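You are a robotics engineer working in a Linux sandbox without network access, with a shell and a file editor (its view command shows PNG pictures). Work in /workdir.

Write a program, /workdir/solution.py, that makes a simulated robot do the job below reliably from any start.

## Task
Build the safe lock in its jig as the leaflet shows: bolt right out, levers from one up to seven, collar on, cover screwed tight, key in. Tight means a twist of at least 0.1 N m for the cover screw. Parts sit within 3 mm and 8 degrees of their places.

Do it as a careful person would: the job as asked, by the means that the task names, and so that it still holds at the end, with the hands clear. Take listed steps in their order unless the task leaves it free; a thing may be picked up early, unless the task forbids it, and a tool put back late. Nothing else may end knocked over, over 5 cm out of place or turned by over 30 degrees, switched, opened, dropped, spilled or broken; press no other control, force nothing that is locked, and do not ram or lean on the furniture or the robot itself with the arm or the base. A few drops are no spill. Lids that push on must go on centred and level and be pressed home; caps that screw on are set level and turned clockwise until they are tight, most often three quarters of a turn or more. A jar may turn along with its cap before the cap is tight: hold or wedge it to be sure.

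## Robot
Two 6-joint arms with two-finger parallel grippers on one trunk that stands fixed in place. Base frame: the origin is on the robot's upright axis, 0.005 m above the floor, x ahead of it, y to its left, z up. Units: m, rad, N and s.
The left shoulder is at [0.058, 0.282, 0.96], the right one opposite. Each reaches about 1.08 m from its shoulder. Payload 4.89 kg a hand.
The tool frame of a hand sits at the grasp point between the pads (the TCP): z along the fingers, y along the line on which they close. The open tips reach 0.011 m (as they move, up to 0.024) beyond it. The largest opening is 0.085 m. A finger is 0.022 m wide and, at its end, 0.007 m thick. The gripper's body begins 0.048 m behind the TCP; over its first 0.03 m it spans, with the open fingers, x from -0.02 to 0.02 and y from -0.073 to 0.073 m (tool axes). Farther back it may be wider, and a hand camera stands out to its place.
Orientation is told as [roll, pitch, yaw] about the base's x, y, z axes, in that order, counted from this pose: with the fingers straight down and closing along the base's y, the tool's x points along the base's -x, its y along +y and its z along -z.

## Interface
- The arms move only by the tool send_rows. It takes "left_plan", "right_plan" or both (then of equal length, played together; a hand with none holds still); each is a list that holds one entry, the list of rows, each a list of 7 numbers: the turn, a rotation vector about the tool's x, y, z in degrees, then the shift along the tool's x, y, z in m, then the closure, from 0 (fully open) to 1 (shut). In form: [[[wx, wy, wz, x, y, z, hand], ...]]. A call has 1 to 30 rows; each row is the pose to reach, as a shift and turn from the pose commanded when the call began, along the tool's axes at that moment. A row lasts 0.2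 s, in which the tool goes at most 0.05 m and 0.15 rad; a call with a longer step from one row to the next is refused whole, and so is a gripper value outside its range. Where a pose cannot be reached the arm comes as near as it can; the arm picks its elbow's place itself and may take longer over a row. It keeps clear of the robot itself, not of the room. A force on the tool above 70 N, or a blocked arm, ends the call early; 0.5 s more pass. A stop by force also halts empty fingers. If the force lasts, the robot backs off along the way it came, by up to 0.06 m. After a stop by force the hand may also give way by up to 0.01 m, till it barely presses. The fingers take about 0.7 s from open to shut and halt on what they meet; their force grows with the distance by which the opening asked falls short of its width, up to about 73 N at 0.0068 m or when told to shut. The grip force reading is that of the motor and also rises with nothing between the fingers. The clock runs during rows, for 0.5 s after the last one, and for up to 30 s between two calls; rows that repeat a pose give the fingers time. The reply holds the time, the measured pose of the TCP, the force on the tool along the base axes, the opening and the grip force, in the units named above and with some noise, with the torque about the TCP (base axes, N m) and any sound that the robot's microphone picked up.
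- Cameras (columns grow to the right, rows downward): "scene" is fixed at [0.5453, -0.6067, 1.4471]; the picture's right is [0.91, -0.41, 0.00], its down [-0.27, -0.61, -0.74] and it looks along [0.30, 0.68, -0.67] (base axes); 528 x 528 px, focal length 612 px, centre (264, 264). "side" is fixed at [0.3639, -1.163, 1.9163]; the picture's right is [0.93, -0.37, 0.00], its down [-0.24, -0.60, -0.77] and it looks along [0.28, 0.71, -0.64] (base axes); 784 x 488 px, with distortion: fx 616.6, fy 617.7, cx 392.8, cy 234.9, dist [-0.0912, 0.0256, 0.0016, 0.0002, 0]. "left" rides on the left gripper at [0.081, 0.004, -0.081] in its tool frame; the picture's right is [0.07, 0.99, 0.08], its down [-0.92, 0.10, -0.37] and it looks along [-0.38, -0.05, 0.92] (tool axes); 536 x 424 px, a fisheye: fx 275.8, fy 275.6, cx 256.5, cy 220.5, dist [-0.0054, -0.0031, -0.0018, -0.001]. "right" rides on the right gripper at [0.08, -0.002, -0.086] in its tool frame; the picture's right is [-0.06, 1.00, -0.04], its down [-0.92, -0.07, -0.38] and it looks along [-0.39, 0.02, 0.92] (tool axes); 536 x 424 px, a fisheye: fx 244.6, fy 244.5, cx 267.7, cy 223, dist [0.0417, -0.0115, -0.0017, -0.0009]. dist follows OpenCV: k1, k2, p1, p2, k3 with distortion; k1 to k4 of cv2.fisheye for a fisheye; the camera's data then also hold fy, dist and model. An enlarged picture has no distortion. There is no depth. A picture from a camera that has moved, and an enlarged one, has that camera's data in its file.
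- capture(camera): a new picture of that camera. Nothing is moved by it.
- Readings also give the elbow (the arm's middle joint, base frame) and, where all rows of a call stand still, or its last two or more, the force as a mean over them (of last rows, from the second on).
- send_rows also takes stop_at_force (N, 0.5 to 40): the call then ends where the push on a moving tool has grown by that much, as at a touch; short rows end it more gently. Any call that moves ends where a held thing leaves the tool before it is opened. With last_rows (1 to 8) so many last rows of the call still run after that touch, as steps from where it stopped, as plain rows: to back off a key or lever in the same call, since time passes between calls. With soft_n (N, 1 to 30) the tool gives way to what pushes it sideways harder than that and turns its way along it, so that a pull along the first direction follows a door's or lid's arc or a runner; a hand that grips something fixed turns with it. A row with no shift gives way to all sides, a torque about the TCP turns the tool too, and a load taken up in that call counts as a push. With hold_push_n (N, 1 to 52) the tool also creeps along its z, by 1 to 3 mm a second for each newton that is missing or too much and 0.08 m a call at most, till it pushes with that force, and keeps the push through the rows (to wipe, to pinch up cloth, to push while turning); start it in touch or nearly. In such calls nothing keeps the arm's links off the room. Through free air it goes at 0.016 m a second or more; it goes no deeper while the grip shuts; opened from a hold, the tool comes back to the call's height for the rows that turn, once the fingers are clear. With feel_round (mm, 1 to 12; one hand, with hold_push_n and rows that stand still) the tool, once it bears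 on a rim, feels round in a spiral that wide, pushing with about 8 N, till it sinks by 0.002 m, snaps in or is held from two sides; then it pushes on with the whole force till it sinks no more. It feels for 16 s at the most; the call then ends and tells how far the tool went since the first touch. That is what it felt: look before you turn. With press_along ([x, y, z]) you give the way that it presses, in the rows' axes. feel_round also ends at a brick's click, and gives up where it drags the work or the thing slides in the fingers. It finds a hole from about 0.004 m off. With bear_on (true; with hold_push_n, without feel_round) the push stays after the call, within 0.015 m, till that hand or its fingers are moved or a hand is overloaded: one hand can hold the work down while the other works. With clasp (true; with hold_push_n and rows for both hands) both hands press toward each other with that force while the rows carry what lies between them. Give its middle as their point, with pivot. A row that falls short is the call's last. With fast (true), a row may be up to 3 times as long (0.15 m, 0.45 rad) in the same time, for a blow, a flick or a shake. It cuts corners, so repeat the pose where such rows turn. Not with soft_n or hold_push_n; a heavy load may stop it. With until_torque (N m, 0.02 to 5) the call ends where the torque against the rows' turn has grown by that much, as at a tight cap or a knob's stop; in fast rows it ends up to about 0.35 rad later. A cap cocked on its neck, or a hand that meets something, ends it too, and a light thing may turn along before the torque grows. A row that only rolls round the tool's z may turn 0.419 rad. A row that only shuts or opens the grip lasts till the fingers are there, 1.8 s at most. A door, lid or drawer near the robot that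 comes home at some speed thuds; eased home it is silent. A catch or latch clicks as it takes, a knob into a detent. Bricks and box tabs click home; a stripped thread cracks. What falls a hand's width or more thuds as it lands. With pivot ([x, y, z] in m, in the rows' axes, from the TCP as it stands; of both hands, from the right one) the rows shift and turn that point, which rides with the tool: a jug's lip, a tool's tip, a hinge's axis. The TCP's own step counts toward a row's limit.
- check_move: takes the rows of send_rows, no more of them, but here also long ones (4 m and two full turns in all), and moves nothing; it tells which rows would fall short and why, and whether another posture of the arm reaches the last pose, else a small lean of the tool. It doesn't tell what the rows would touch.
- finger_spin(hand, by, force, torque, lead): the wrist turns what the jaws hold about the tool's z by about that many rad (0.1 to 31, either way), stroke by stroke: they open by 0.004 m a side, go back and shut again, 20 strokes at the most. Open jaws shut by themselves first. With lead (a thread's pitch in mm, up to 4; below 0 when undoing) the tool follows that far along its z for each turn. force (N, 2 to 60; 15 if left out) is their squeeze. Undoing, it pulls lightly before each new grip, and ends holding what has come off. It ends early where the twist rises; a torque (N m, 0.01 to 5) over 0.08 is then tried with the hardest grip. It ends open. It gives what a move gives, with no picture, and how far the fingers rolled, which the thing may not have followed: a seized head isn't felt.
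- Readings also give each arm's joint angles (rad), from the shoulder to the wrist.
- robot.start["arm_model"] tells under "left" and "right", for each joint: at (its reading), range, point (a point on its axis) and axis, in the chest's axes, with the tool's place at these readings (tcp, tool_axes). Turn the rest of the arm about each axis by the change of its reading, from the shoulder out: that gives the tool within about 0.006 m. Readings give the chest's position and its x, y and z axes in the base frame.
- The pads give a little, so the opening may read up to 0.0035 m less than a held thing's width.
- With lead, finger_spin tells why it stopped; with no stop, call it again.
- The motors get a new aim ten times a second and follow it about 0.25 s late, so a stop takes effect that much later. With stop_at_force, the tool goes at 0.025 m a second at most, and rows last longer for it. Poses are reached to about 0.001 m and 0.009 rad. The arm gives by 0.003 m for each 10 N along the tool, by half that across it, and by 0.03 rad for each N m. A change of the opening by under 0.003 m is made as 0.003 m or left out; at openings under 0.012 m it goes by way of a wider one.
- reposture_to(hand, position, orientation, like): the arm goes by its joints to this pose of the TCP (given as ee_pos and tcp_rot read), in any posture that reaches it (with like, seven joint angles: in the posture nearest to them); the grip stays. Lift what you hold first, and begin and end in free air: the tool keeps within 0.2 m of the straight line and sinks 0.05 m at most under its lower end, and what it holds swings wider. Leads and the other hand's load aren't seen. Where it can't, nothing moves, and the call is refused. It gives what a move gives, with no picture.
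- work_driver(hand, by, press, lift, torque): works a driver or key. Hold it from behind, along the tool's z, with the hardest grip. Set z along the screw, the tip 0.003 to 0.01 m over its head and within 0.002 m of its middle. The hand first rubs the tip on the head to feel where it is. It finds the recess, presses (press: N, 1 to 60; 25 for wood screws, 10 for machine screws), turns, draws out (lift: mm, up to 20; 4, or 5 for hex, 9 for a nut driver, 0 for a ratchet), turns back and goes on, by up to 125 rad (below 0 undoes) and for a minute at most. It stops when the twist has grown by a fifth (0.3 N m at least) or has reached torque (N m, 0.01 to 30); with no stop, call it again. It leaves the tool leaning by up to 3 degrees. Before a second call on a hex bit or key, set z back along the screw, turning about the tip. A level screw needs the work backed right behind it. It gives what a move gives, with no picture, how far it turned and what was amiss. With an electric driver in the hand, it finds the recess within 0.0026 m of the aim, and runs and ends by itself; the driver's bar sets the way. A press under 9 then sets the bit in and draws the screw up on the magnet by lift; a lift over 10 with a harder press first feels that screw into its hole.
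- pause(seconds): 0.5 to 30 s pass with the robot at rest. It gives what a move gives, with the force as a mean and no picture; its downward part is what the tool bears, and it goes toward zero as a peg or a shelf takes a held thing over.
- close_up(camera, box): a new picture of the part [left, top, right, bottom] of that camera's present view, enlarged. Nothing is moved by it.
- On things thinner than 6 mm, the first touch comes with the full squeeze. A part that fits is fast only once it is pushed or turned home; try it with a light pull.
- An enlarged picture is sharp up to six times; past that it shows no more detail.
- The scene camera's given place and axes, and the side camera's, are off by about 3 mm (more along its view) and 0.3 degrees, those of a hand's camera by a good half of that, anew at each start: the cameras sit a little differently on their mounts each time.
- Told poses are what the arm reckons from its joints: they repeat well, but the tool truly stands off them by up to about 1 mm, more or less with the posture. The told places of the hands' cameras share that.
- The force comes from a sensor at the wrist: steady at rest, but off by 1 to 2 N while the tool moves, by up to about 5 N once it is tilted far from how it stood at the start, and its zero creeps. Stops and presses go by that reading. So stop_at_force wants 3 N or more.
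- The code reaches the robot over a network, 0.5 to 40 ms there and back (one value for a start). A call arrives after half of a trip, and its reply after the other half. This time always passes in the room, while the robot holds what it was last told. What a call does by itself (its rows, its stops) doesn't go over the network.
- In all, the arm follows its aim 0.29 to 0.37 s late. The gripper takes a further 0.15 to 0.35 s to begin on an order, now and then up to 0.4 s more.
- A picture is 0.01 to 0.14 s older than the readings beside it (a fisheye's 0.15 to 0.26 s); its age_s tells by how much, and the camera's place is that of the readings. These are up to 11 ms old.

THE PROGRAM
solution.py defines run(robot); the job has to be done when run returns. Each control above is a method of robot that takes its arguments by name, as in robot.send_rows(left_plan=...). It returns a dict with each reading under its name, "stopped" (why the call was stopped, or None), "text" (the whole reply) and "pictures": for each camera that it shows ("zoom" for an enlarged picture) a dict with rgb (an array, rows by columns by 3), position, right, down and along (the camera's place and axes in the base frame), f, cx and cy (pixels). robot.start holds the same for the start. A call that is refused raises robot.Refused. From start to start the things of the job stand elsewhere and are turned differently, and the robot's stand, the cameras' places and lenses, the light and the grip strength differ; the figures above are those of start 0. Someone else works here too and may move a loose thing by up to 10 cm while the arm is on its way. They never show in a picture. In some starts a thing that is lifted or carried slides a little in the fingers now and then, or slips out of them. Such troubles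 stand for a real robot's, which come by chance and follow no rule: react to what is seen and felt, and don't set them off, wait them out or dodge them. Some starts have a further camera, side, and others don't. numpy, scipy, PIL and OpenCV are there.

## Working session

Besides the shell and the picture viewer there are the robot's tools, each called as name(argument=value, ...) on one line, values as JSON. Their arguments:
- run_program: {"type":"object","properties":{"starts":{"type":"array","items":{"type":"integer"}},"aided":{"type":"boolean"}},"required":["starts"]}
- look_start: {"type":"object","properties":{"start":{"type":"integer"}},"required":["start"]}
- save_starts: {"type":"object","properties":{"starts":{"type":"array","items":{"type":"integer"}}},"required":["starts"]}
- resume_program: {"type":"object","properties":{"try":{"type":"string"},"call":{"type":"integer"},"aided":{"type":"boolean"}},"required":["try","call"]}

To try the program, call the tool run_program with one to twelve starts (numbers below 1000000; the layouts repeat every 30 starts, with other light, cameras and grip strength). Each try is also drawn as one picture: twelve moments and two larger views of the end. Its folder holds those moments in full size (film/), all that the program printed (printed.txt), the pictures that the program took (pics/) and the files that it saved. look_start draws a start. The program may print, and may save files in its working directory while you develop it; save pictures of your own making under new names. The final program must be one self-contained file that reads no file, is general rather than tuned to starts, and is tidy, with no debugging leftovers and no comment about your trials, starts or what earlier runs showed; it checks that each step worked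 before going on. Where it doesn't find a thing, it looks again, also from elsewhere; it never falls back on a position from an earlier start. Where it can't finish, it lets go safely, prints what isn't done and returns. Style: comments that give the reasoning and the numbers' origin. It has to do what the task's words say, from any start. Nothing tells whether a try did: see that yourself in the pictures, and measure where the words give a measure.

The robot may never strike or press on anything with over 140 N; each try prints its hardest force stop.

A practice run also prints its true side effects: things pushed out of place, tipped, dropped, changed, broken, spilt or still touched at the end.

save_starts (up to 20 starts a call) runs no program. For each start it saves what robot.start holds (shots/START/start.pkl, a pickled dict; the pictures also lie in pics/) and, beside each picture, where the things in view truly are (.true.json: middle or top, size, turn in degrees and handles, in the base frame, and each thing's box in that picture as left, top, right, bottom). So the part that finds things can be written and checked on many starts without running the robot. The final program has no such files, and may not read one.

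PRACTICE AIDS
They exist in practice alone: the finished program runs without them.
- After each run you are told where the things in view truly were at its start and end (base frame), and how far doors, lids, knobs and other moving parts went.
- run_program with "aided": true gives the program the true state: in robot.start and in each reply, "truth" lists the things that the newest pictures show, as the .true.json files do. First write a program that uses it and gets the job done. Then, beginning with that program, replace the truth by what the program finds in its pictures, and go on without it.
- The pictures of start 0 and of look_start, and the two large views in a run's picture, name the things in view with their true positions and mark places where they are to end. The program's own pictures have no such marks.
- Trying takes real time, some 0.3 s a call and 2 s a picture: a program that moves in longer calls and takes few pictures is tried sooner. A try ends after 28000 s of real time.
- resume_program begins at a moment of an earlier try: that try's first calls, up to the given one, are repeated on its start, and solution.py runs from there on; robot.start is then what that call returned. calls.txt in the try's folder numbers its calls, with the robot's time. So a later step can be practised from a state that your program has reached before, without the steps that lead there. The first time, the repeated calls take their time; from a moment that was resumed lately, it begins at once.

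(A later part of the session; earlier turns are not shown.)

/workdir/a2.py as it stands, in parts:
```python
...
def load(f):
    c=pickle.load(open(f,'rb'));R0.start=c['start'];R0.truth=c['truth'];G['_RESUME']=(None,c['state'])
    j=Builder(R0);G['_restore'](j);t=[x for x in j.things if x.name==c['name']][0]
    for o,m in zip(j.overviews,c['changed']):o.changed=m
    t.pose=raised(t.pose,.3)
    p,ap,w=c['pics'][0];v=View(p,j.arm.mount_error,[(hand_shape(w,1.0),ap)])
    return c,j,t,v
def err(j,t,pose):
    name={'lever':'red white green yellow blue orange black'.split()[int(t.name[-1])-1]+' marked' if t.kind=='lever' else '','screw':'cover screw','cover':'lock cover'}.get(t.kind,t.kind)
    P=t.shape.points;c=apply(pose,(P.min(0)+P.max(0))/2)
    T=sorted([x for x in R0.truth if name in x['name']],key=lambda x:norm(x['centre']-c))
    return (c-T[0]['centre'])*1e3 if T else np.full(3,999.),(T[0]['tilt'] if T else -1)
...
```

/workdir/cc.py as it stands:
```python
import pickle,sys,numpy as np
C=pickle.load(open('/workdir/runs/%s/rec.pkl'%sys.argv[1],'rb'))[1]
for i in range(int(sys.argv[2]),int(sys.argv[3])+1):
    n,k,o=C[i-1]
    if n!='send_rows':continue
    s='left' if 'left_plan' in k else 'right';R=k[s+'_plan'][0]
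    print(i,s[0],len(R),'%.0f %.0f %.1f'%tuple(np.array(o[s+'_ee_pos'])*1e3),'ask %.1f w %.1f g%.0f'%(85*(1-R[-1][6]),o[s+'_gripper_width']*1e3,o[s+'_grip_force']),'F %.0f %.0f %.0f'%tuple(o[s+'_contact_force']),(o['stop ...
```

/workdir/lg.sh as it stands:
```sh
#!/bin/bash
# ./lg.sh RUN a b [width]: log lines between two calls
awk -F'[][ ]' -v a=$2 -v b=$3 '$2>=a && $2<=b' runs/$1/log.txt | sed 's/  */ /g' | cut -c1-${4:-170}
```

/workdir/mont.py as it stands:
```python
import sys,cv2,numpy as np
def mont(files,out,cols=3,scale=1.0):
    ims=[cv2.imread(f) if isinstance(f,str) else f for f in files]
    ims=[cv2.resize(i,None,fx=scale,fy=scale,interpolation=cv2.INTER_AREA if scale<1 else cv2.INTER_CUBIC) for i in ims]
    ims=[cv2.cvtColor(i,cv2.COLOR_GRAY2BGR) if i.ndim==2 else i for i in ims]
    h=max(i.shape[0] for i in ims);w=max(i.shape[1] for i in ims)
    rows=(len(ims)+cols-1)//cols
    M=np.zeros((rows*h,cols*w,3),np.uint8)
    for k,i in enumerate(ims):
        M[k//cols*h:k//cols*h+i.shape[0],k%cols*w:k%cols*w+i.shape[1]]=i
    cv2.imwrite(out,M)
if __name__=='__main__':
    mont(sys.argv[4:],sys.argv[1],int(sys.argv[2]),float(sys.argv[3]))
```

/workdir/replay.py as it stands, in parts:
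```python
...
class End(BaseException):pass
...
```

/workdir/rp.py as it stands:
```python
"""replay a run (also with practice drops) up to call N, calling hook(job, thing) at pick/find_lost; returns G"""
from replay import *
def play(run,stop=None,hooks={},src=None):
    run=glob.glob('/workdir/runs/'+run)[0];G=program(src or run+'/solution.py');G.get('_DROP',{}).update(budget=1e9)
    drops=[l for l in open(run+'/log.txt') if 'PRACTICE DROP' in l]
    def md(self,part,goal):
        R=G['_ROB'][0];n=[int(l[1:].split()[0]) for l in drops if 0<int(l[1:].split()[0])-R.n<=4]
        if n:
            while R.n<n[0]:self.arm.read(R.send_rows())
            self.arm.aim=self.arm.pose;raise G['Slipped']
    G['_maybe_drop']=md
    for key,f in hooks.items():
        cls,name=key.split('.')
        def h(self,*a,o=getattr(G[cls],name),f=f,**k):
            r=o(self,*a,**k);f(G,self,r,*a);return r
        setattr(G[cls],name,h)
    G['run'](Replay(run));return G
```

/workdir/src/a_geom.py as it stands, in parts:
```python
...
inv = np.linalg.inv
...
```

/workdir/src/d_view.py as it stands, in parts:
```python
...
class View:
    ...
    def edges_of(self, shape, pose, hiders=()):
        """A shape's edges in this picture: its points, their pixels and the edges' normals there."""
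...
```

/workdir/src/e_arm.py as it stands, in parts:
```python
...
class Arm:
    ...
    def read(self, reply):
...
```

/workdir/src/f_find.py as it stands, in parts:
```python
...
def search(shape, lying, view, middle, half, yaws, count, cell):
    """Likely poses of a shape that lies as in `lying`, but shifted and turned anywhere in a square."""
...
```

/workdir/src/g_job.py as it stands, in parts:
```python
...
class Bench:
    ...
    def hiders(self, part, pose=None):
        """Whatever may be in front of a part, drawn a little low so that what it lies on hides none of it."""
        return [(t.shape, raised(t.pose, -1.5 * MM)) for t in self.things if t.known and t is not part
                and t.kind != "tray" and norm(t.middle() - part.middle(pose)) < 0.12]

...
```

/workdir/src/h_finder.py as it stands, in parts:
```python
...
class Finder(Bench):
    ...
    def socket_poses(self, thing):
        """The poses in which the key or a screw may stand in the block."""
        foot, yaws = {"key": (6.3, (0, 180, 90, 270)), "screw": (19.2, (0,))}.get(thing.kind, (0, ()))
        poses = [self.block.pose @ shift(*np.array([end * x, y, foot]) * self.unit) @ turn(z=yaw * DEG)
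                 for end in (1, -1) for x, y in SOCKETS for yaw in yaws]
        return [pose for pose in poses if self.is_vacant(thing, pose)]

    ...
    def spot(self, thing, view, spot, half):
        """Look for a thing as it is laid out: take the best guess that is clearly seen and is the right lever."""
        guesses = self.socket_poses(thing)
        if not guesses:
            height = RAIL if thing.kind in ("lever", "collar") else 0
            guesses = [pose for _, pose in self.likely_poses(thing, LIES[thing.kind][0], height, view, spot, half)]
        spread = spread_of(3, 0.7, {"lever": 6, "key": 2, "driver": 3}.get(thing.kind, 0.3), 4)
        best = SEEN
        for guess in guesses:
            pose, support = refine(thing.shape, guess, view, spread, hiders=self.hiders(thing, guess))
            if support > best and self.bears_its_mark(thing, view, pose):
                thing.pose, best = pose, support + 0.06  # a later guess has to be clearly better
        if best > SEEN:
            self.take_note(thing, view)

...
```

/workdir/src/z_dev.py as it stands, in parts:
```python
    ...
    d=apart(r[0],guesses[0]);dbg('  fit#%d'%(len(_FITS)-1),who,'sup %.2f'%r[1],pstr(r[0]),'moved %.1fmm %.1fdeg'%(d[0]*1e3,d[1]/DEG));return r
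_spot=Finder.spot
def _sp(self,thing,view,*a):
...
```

```bash
cd /workdir && for r in "66 929" "67 1023" "72 729"; do set -- $r; ./lg.sh 034_start$1 $2 $(($2+8)) 200 | head -8; done; python3 fits.py 034_start66 v/f1.png 1 600 c929 >/dev/null;python3 fits.py 034_start67 v/f2.png 1 600 c1023 >/dev/null; python3 fits.py 034_start72 v/f3.png 1 600 c729 >/dev/null; ls runs/034_start64/pics | wc -l; python3 - <<'EOF'
import cv2,numpy as np,pickle,glob,os
def pic(run,n):
    st,c=pickle.load(open(f'runs/{run}/rec.pkl','rb'))
    F=sorted(glob.glob(f'runs/{run}/pics/*.png'),key=lambda f:int(os.path.basename(f).split('_')[0]))
    N=[i+1 for i,x in enumerate(c) for _ in x[2].get('pictures',{})];F=F[len(F)-len(N):]
    return [(k,f) for k,f in zip(N,F) if k>=n][0]
k,f=pic('034_start64',570);print(k,f)
I=[cv2.resize(cv2.imread(x)[:600],(600,600)) for x in('v/f1.png','v/f2.png','v/f3.png',f)]
cv2.imwrite('v/f.png',np.vstack([np.hstack(I[:2]),np.hstack(I[2:])]))
EOF
```

```text
[929 1717s] astray key 0 5 sup 0.56 (882.0 -214.5 746.7 y160.3 t90.7) credit 1.00 room -2.8
[929 1717s] fit#257 _t sup 0.55 (882.0 -214.5 746.7 y160.3 t90.7) moved 0.0mm 0.0deg
[929 1717s] NOTE astray key True 25.2s err [ 0.4 -0.5 -0.9] yaw 160/156 tilt 91/90
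[929 1717s] grip key right cost 53.9 {'point': array([ 0. , 0. , 41.51]), 'width': 0.007, 'pitch': -0.419, 'offset': 0.003, 'probe': 0.004, 'pinch': 1, 'opening': 0.016, 'cost': 10.207}
[932 1733s] fit#258 look_closely sup 0.86 (882.9 -213.6 746.1 y154.2 t89.6) moved 1.4mm 1.3deg
[935 1737s] touch z 789.00 F -8.4
[936 1738s] touch z 789.10 F -6.4
[937 1739s] touch z 789.10 F -5.0
[1023 1975s] astray key 3 27 sup 0.55 (939.9 -217.8 733.9 y78.7 t90.3) credit 1.00 room -0.2
[1023 1975s] fit#255 _t sup 0.58 (939.9 -217.8 733.9 y78.7 t90.3) moved 0.0mm 0.0deg
[1023 1975s] NOTE astray key True 105.6s err [ 0.3 0. -0.3] yaw 79/81 tilt 90/90
[1025 1987s] END scale 1.0192330872410844
[729 1500s] astray key 0 7 sup 0.59 (661.9 41.2 744.7 y68.8 t90.7) credit 1.00 room -1.1
[729 1500s] fit#219 _t sup 0.57 (661.9 41.2 744.7 y68.8 t90.7) moved 0.0mm 0.0deg
[729 1500s] NOTE astray key True 26.0s err [-0. -0.4 -0.8] yaw 69/75 tilt 91/90
[729 1500s] grip key left cost 7.5 {'point': array([ 0. , 0. , 40.48]), 'width': 0.007, 'probe': 0.004, 'pinch': 1, 'opening': 0.013, 'cost': 7.5}
[731 1512s] fit#220 look_closely sup 0.58 (662.1 41.2 743.9 y78.9 t89.6) moved 0.9mm 1.4deg
[734 1518s] gripped key width 6.9 of 6.8 35.3 [-0.03 -0.8 3.97]
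[736 1520s] fit#221 look_at_load sup 0.71 (662.0 41.4 768.0 y78.1 t89.7) moved 0.4mm 0.6deg
[736 1520s] fit#222 slid sup 0.73 (661.7 41.5 768.9 y47.6 t92.8) moved 2.8mm 3.1deg
566
571 runs/034_start64/pics/629_zoom.png
```

View /workdir/v/f.png

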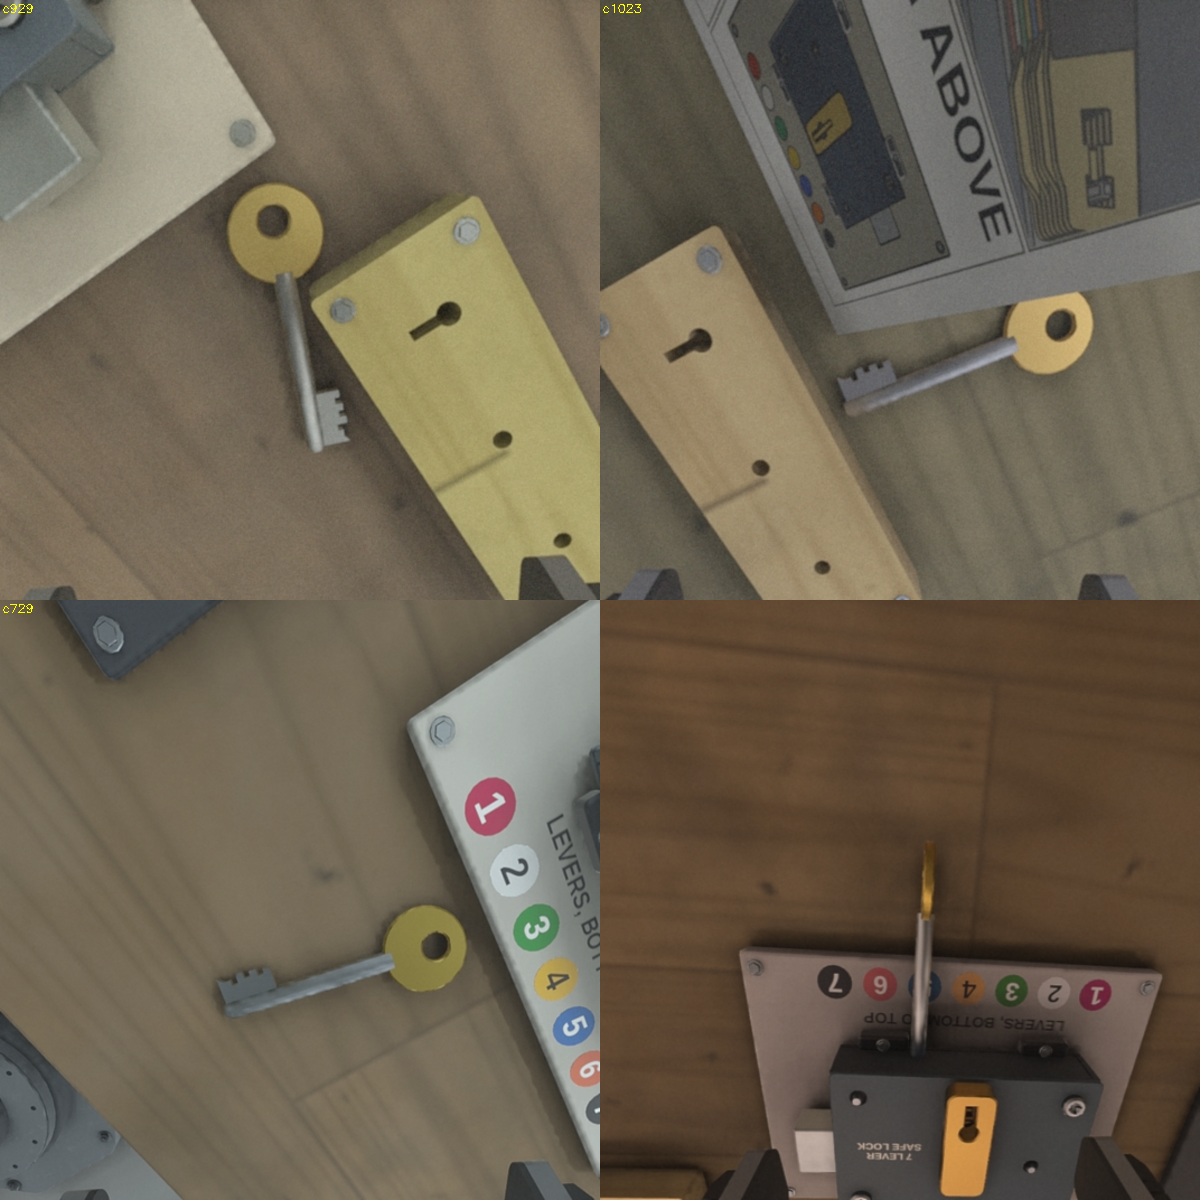

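```bash
cd /workdir && cat > sup.py <<'EOF'
"""support statistics by part and caller: python3 sup.py 'GLOB'..."""
import sys,re,glob,collections,numpy as np
S=collections.defaultdict(list)
for g in sys.argv[1:]:
  for f in sorted(glob.glob('/workdir/runs/%s/log.txt'%g)):
    cur='survey';bad=False
    for l in open(f):
        m=re.search(r'\] (=====|grip) (\w+)',l)
        if m:
            if m[2]!=cur or m[1]!='grip':bad=False
            cur=m[2]
        if 'NOTE slipped' in l:bad=True
        m=re.search(r'fit#\d+ (\S+) sup (\S+)',l)
        if m and not bad and m[1] not in('slid','_t'):S[(cur if m[1] not in('look_at_case','shoot_bolt') else '',m[1])].append(float(m[2]))
for k,v in sorted(S.items()):print('%-22s n%3d'%(' '.join(k),len(v)),np.round(sorted(v)[:4],2),'med %.2f'%np.median(v))
EOF
python3 sup.py '027*' '029*' '03*'; python3 fits.py 034_start72 v/f.png 2 600 219 220 221 223
```

```text
 look_at_case          n307 [0.8  0.84 0.85 0.85] med 0.96
 shoot_bolt            n  1 [0.73] med 0.73
bolt check_seat        n 34 [0.49 0.69 0.79 0.79] med 0.84
bolt look_at_load      n 86 [0.41 0.41 0.47 0.48] med 0.85
bolt look_closely      n 56 [0.07 0.11 0.13 0.18] med 0.85
collar check_seat      n  9 [0.9  0.94 0.95 0.97] med 0.98
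collar look_at_load    n 31 [0.88 0.89 0.91 0.91] med 0.97
collar look_closely    n 32 [0.35 0.36 0.46 0.5 ] med 0.94
cover check_seat       n 10 [0.68 0.68 0.69 0.7 ] med 0.72
cover look_at_load     n 26 [0.59 0.74 0.75 0.75] med 0.82
cover look_closely     n 16 [0.08 0.75 0.75 0.75] med 0.78
driver look_at_load    n387 [0.47 0.74 0.77 0.79] med 0.88
driver look_closely    n 24 [0.44 0.6  0.73 0.75] med 0.80
key check_seat         n  5 [0.64 0.7  0.71 0.71] med 0.71
key hand_over          n  1 [0.33] med 0.33
key look_at_load       n 20 [0.26 0.37 0.51 0.6 ] med 0.71
key look_closely       n 16 [0.22 0.32 0.38 0.39] med 0.69
lever check_seat       n193 [0.7  0.72 0.72 0.72] med 0.82
lever look_at_load     n423 [0.24 0.26 0.28 0.44] med 0.82
lever look_closely     n242 [0.61 0.66 0.69 0.7 ] med 0.81
screw _sp              n 11 [0.7  0.73 0.73 0.75] med 0.83
screw check_seat       n 24 [0.6  0.64 0.66 0.66] med 0.81
screw look_at_load     n 56 [0.55 0.56 0.77 0.79] med 0.88
screw look_closely     n 29 [0.68 0.85 0.9  0.91] med 0.94
survey _build          n 56 [0.19 0.19 0.71 0.73] med 0.77
survey _sp             n504 [0.52 0.53 0.53 0.54] med 0.97
survey find_jig        n 36 [0.85 0.86 0.86 0.86] med 0.88
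survey look_closely    n 48 [0.16 0.32 0.33 0.33] med 0.80
survey look_from       n288 [0.86 0.86 0.86 0.86] med 0.94
```

View /workdir/v/f.png

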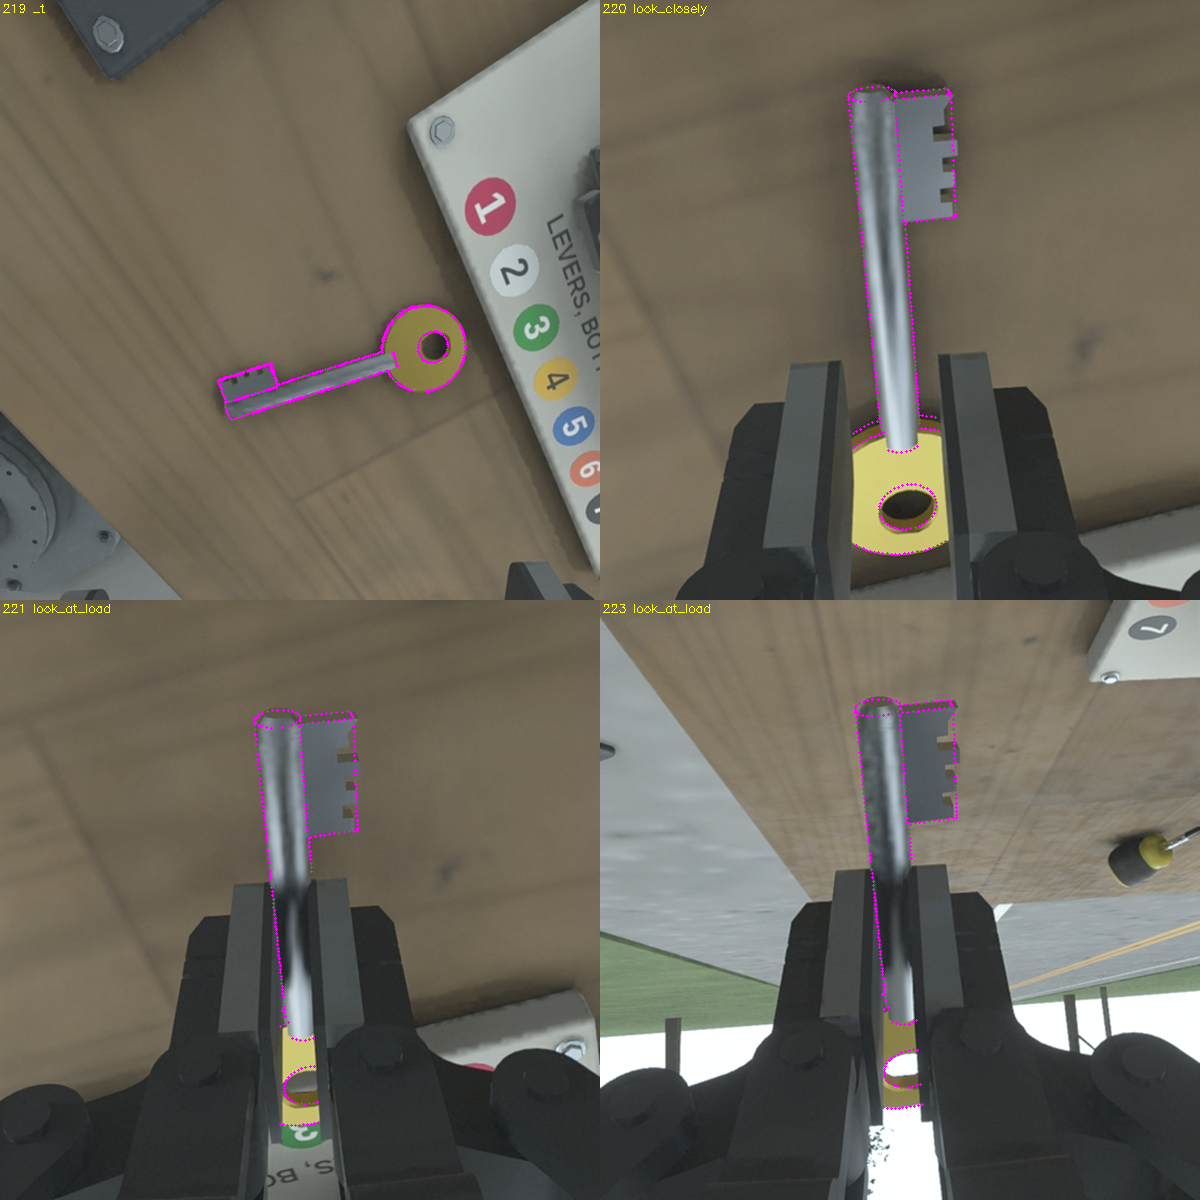

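```bash
cd /workdir && python3 - <<'EOF'
import re,glob,collections,numpy as np
S=collections.defaultdict(list)
for f in sorted(glob.glob('runs/02[7-9]*/log.txt')+glob.glob('runs/03*/log.txt')):
    L=open(f).read().split('\n');run=f.split('/')[1];cur=''
    for i,l in enumerate(L):
        m=re.search(r'\] spotted (\w+)',l)
        if m:S[m[1]].append((float(re.search(r'sup (\S+)',L[i+1])[1]),run,re.search(r'#(\d+)',L[i+1])[1]))
        if 'not spotted' in l:print(run,l)
        m=re.search(r'\] ===== (\w+)',l)
        if m:cur=m[1]
        if 'NOTE slipped' in l:cur=''
        m=re.search(r'fit#(\d+) (look_closely|look_at_load|check_seat) sup (\S+)',l)
        if m and cur=='key':S['key '+m[2]].append((float(m[3]),run,m[1]))
for k,v in S.items():print(k,len(v),sorted(v)[:3],np.median([x[0] for x in v]))
EOF
```

```text
block 40 [(0.69, '034_start73', '5'), (0.72, '027_start2', '5'), (0.72, '029_start9', '5')] 0.88
cover 40 [(0.81, '029_start9', '6'), (0.82, '033_start9', '6'), (0.84, '034_start73', '6')] 0.9
bolt 40 [(0.82, '029_start11', '7'), (0.83, '034_start71', '7'), (0.84, '034_start67', '7')] 0.915
key 40 [(0.67, '033_start1', '8'), (0.67, '034_start67', '8'), (0.68, '029_start10', '8')] 0.79
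screw 80 [(0.52, '029_start11', '10'), (0.53, '027_start5', '10'), (0.53, '029_start15', '9')] 0.85
lever 280 [(0.96, '028_start0', '21'), (0.96, '033_start1', '21'), (0.97, '027_start3', '21')] 1.0
collar 40 [(0.77, '034_start62', '22'), (0.78, '027_start13', '22'), (0.78, '027_start3', '22')] 0.78
driver 12 [(0.7, '027_start2', '91'), (0.73, '027_start3', '83'), (0.73, '034_start66', '119')] 0.815
key look_closely 16 [(0.22, '027_start2', '148'), (0.32, '027_start2', '152'), (0.38, '027_start2', '154')] 0.685
key look_at_load 20 [(0.26, '027_start2', '145'), (0.37, '027_start2', '146'), (0.51, '027_start2', '159')] 0.71
key check_seat 5 [(0.64, '027_start13', '144'), (0.7, '027_start18', '149'), (0.71, '027_start2', '165')] 0.71
```

```bash
cd /workdir && awk '/===== key/{p=1} p' runs/027_start2/log.txt | sed 's/  */ /g' | cut -c1-170 | grep -v "look_at_case" | head -24; python3 fits.py 027_start2 v/f1.png 3 420 144 145 148; python3 fits.py 029_start11 v/f2.png 1 420 10;python3 fits.py 027_start5 v/f3.png 1 420 10; python3 - <<'EOF'
import cv2,numpy as np
a,b,c=[cv2.imread('v/f%d.png'%k) for k in(1,2,3)]
cv2.imwrite('v/f.png',np.vstack([a,np.hstack([b,c,0*b])]))
EOF
```

```text
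[685 1169s] ===== key
[685 1169s] grip key right cost 0.8 {'point': array([ 0. , 0. , 62.87]), 'yaw': 1.571, 'width': 0.004, 'pitch': -0.279, 'opening': 0.016, 'cost': 0.838}
[688 1177s] fit#143 look_closely sup 0.65 (940.6 -26.1 739.2 y-85.6 t2.0) moved 0.4mm 2.1deg
[691 1183s] gripped key width 3.6 of 3.7 39.2 [-1.24 -0.35 -0.78]
[693 1185s] fit#144 look_at_load sup 0.60 (939.5 -25.4 764.3 y-85.4 t1.6) moved 0.8mm 0.6deg
[693 1185s] in hand key [ 0.7 0.43 -0.07] [-0.54 0.2 0.14] w 4.0
[695 1188s] fit#145 look_at_load sup 0.26 (829.9 136.2 790.8 y-85.9 t0.6) moved 0.6mm 1.0deg
[695 1188s] fit#146 look_at_load sup 0.37 (825.2 135.9 792.1 y-85.1 t1.3) moved 4.6mm 1.8deg
[695 1188s] in hand key [ 3.88 0.52 -2.49] [-0.95 -1.54 0.14] w 4.4
[695 1188s] NOTE set down key
[698 1197s] touch z 833.10 F 2.9
[706 1219s] astray key 35 16 sup 0.56 (753.6 150.7 753.3 y-175.2 t89.2)
[706 1219s] fit#147 _t sup 0.44 (753.6 150.7 753.3 y-175.2 t89.2) moved 0.0mm 0.0deg
[706 1219s] NOTE astray key True 24.3s err [101.6 31.4 17.9] yaw -175/-171 tilt 89/90
[706 1219s] grip key left cost 9.3 {'point': array([ 0. , 0. , 39.91]), 'width': 0.006, 'probe': 0.004, 'pinch': 1, 'opening': 0.012, 'cost': 7.5}
[709 1230s] fit#148 look_closely sup 0.22 (753.4 151.5 753.2 y-177.0 t89.0) moved 0.8mm 1.8deg
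[715 1252s] astray key 19 11 sup 0.53 (657.8 121.9 741.4 y7.9 t90.3)
[715 1252s] fit#149 _t sup 0.38 (657.8 121.9 741.4 y7.9 t90.3) moved 0.0mm 0.0deg
[715 1252s] NOTE astray key True 22.4s err [3.2 2.3 5.2] yaw 8/-171 tilt 90/90
[715 1252s] grip key left cost 8.3 {'point': array([ 0. , 0. , 39.91]), 'width': 0.006, 'probe': 0.004, 'pinch': 1, 'opening': 0.012, 'cost': 7.5}
[717 1258s] fit#150 look_closely sup 0.39 (658.8 121.7 741.8 y5.5 t91.1) moved 1.1mm 1.0deg
[723 1278s] astray key 28 6 sup 0.60 (767.8 83.9 742.5 y-173.5 t92.3)
[723 1278s] fit#151 _t sup 0.49 (767.8 83.9 742.5 y-173.5 t92.3) moved 0.0mm 0.0deg
[723 1278s] NOTE astray key True 20.9s err [117.6 -35.3 4.7] yaw -174/-171 tilt 92/90
```

View /workdir/v/f.png

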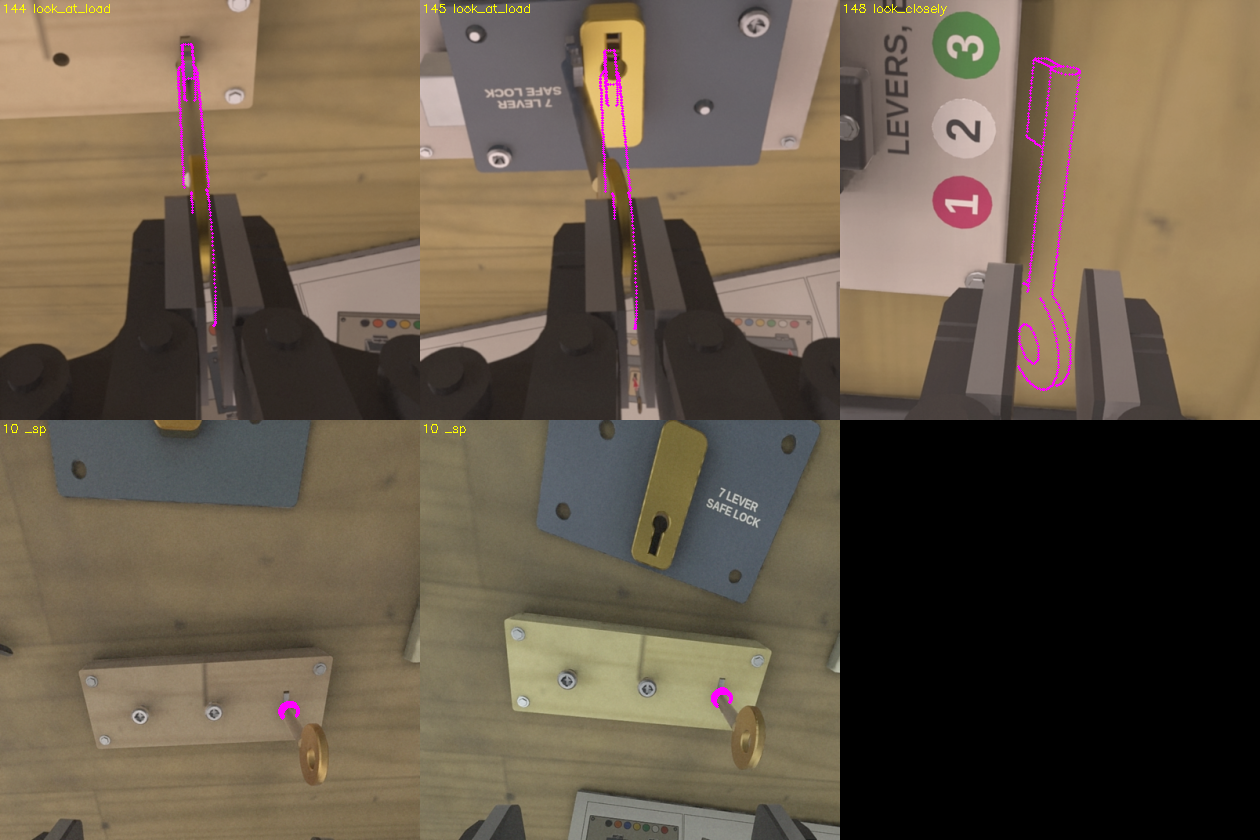

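```bash
cd /workdir && grep -A1 "spotted screw" runs/03[34]*/log.txt | grep -o "03._start[0-9]*\|sup [0-9.]*" | paste - - - - | awk '{printf "%s %s %s; ",$1,$3,$6}'; cat > /tmp/t.py <<'EOF'
import sys; sys.path.insert(0,'/workdir')
from rp import *
def h(G,j,r,thing,view,spot,half):
    if thing.kind=='screw' and thing.name[-1]=='1':
        thing.known=False
        for g in j.socket_poses(thing):
            p,s=G['refine'](thing.shape,g,view,G['spread_of'](3,.7,.3,4),hiders=j.hiders(thing,g))
            print(np.round((np.linalg.inv(j.block.pose)@g)[:3,3]*1e3),np.round((p-g)[:3,3]*1e3,1),'%.2f'%s,len(view.edges_of(thing.shape,p,j.hiders(thing,g))[0]))
        print([np.round(G['apply'](np.linalg.inv(j.block.pose),t['centre'])*1e3,1) for t in G['_ROB'][0].truth if 'cover screw' in t['name'] or 'key' in t['name']],j.scale)
        raise End('x')
play(sys.argv[1],hooks={'Finder.spot':h})
EOF
echo; python3 /tmp/t.py 029_start11; python3 /tmp/t.py 029_start15
```

```text
033_start1 sup ; 033_start1 0.81 ; sup 033_start33 0.79; 033_start35 sup ; 033_start35 0.59 ; sup 033_start44 0.89; 033_start46 sup ; 033_start46 0.85 ; sup 033_start9 0.84; 034_start60 sup ; 034_start60 0.89 ; sup 034_start62 0.72; 034_start64 sup ; 034_start64 0.80 ; sup 034_start65 0.88; 034_start66 sup ; 034_start66 0.69 ; sup 034_start67 0.88; 034_start70 sup ; 034_start70 0.89 ; sup 034_start71 0.79; 034_start72 sup ; 034_start72 0.90 ; sup 034_start73 0.54; 
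[-46.   3.  19.] [0.1 0.3 0.1] 0.51 162
[-5. -0. 19.] [ 0.7 -0.1 -0.4] 0.61 203
[38. -0. 19.] [ 0.7  0.1 -0.5] 0.54 203
[46.  3. 19.] [-0.9  1.1 -0. ] 0.35 204
[ 5. -0. 19.] [-0.9 -0.  -0.1] 0.25 203
[-38.   0.  19.] [-2.   1.2 -0. ] 0.28 203
[array([-46.6,   5.5,  47.6]), array([-4.8,  0.9, 26.7]), array([37.4,  0.3, 26.7])] 0.9669877115143838
End('x')
[-47.   3.  19.] [-0.5  0.3  0. ] 0.54 163
[-5. -0. 19.] [-0.3  0.2 -0.4] 0.60 203
[38. -0. 19.] [-0.3  0.3 -0.4] 0.56 203
[47.  3. 19.] [-1.3 -0.  -0.1] 0.39 203
[ 5. -0. 19.] [-2.9  0.1  0. ] 0.26 202
[-38.  -0.  19.] [ 1.7 -0.6  0. ] 0.34 203
[array([-47.1,   2.6,  47.9]), array([-4.2, -0.8, 27. ]), array([37.9, -1.1, 27. ])] 0.9803893460621734
End('x')
```

```bash
cd /workdir && ./lg.sh 034_start70 217 262 190 | grep -v "leads\|slid"; python3 cc.py 034_start70 250 260; python3 fits.py 034_start70 v/f.png 3 420 85 86 87 89 90 92
```

```text
[217 380s] astray collar 0 8 sup 0.59 (866.1 70.3 783.9 y-0.5 t0.6) credit 1.00 room -1.0
[217 380s] fit#85 _t sup 0.75 (866.1 70.4 783.9 y-0.5 t0.6) moved 0.0mm 0.0deg
[217 380s] NOTE astray collar True 21.2s err [ 0.1 0.3 -2. ] yaw -1/-51 tilt 1/0
[217 380s] grip collar left cost 2.9 {'point': array([ 0. , 0. , -2.6]), 'yaw': 3.665, 'width': 0.016, 'pitch': -0.14, 'opening': 0.023, 'cost': 0.419}
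[220 397s] fit#86 look_closely sup 0.67 (864.8 69.6 784.3 y-0.2 t0.4) moved 1.6mm 0.4deg
[223 402s] gripped collar width 18.7 of 16.0 75.1 [0.35 0.78 1.25]
[224 403s] NOTE no hold 0.02970107785649212
[225 404s] grip collar left cost 2.5 {'point': array([ 0. , 0. , -2.6]), 'yaw': 0.524, 'width': 0.016, 'pitch': 0.14, 'opening': 0.023, 'cost': 0.419}
[227 411s] fit#87 look_closely sup 0.46 (865.7 70.1 784.2 y-0.2 t0.4) moved 1.1mm 0.0deg
[237 427s] NOTE blots [(326, array([-70., 35.]))]
[247 449s] astray collar 0 11 sup 0.70 (866.1 70.1 784.3 y-0.4 t0.9) credit 1.00 room -0.5
[247 449s] fit#88 _t sup 0.93 (866.1 70.1 784.3 y-0.4 t0.9) moved 0.0mm 0.0deg
[247 449s] NOTE astray collar True 25.8s err [ 0. 0.2 -1.5] yaw -0/-51 tilt 1/0
[247 449s] grip collar left cost 4.0 {'point': array([ 0. , 0. , -2.6]), 'yaw': 5.76, 'width': 0.016, 'pitch': -0.524, 'opening': 0.023, 'cost': 1.571}
[248 459s] NOTE pile out
[248 459s] grip bolt right cost -0.2 {'point': array([111.89, 0. , 3. ]), 'width': 0.028, 'opening': 0.038, 'cost': -1.25}
[251 465s] fit#89 look_closely sup 0.94 (856.7 46.9 758.8 y-95.9 t0.9) moved 0.8mm 0.6deg
[254 472s] gripped bolt width 28.1 of 28.0 76.9 [-0.64 -0.1 0.99]
[256 473s] fit#90 look_at_load sup 0.95 (856.4 46.6 784.0 y-95.9 t1.1) moved 0.7mm 0.7deg
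[256 473s] in hand bolt [-0.24 0.38 0.53] [ 0.2 -0.67 0.24] w 28.1
[256 473s] NOTE set down bolt
[257 475s] !! send_rows ['stopped in row 6 (right hand): the held thing left the tool; the commanded pose is now the measured one']
[257 475s] NOTE slipped bolt
[258 475s] fit#92 look_closely sup 0.35 (792.3 54.4 863.7 y-95.4 t1.3) moved 0.9mm 2.2deg
250 r 18 844 -65 825.2 ask 38.0 w 38.0 g0 F 0 -0 1 
252 r 2 844 -64 814.0 ask 38.0 w 38.0 g0 F -0 -0 0 
253 r 12 845 -65 785.0 ask 38.0 w 38.0 g0 F -1 -0 1 
254 r 3 845 -65 785.0 ask 20.0 w 28.1 g77 F -0 -0 1 
255 r 4 844 -65 810.8 ask 20.0 w 28.1 g77 F -0 1 -5 
257 r 15 778 -56 890.3 ask 20.0 w 20.3 g0 F -0 0 1 row 6 the held thing left t
259 r 15 794 23 1016.5 ask 20.0 w 20.0 g0 F -0 -0 0 
260 r 3 794 22 1016.4 ask 85.0 w 84.8 g0 F -0 -0 0 
```

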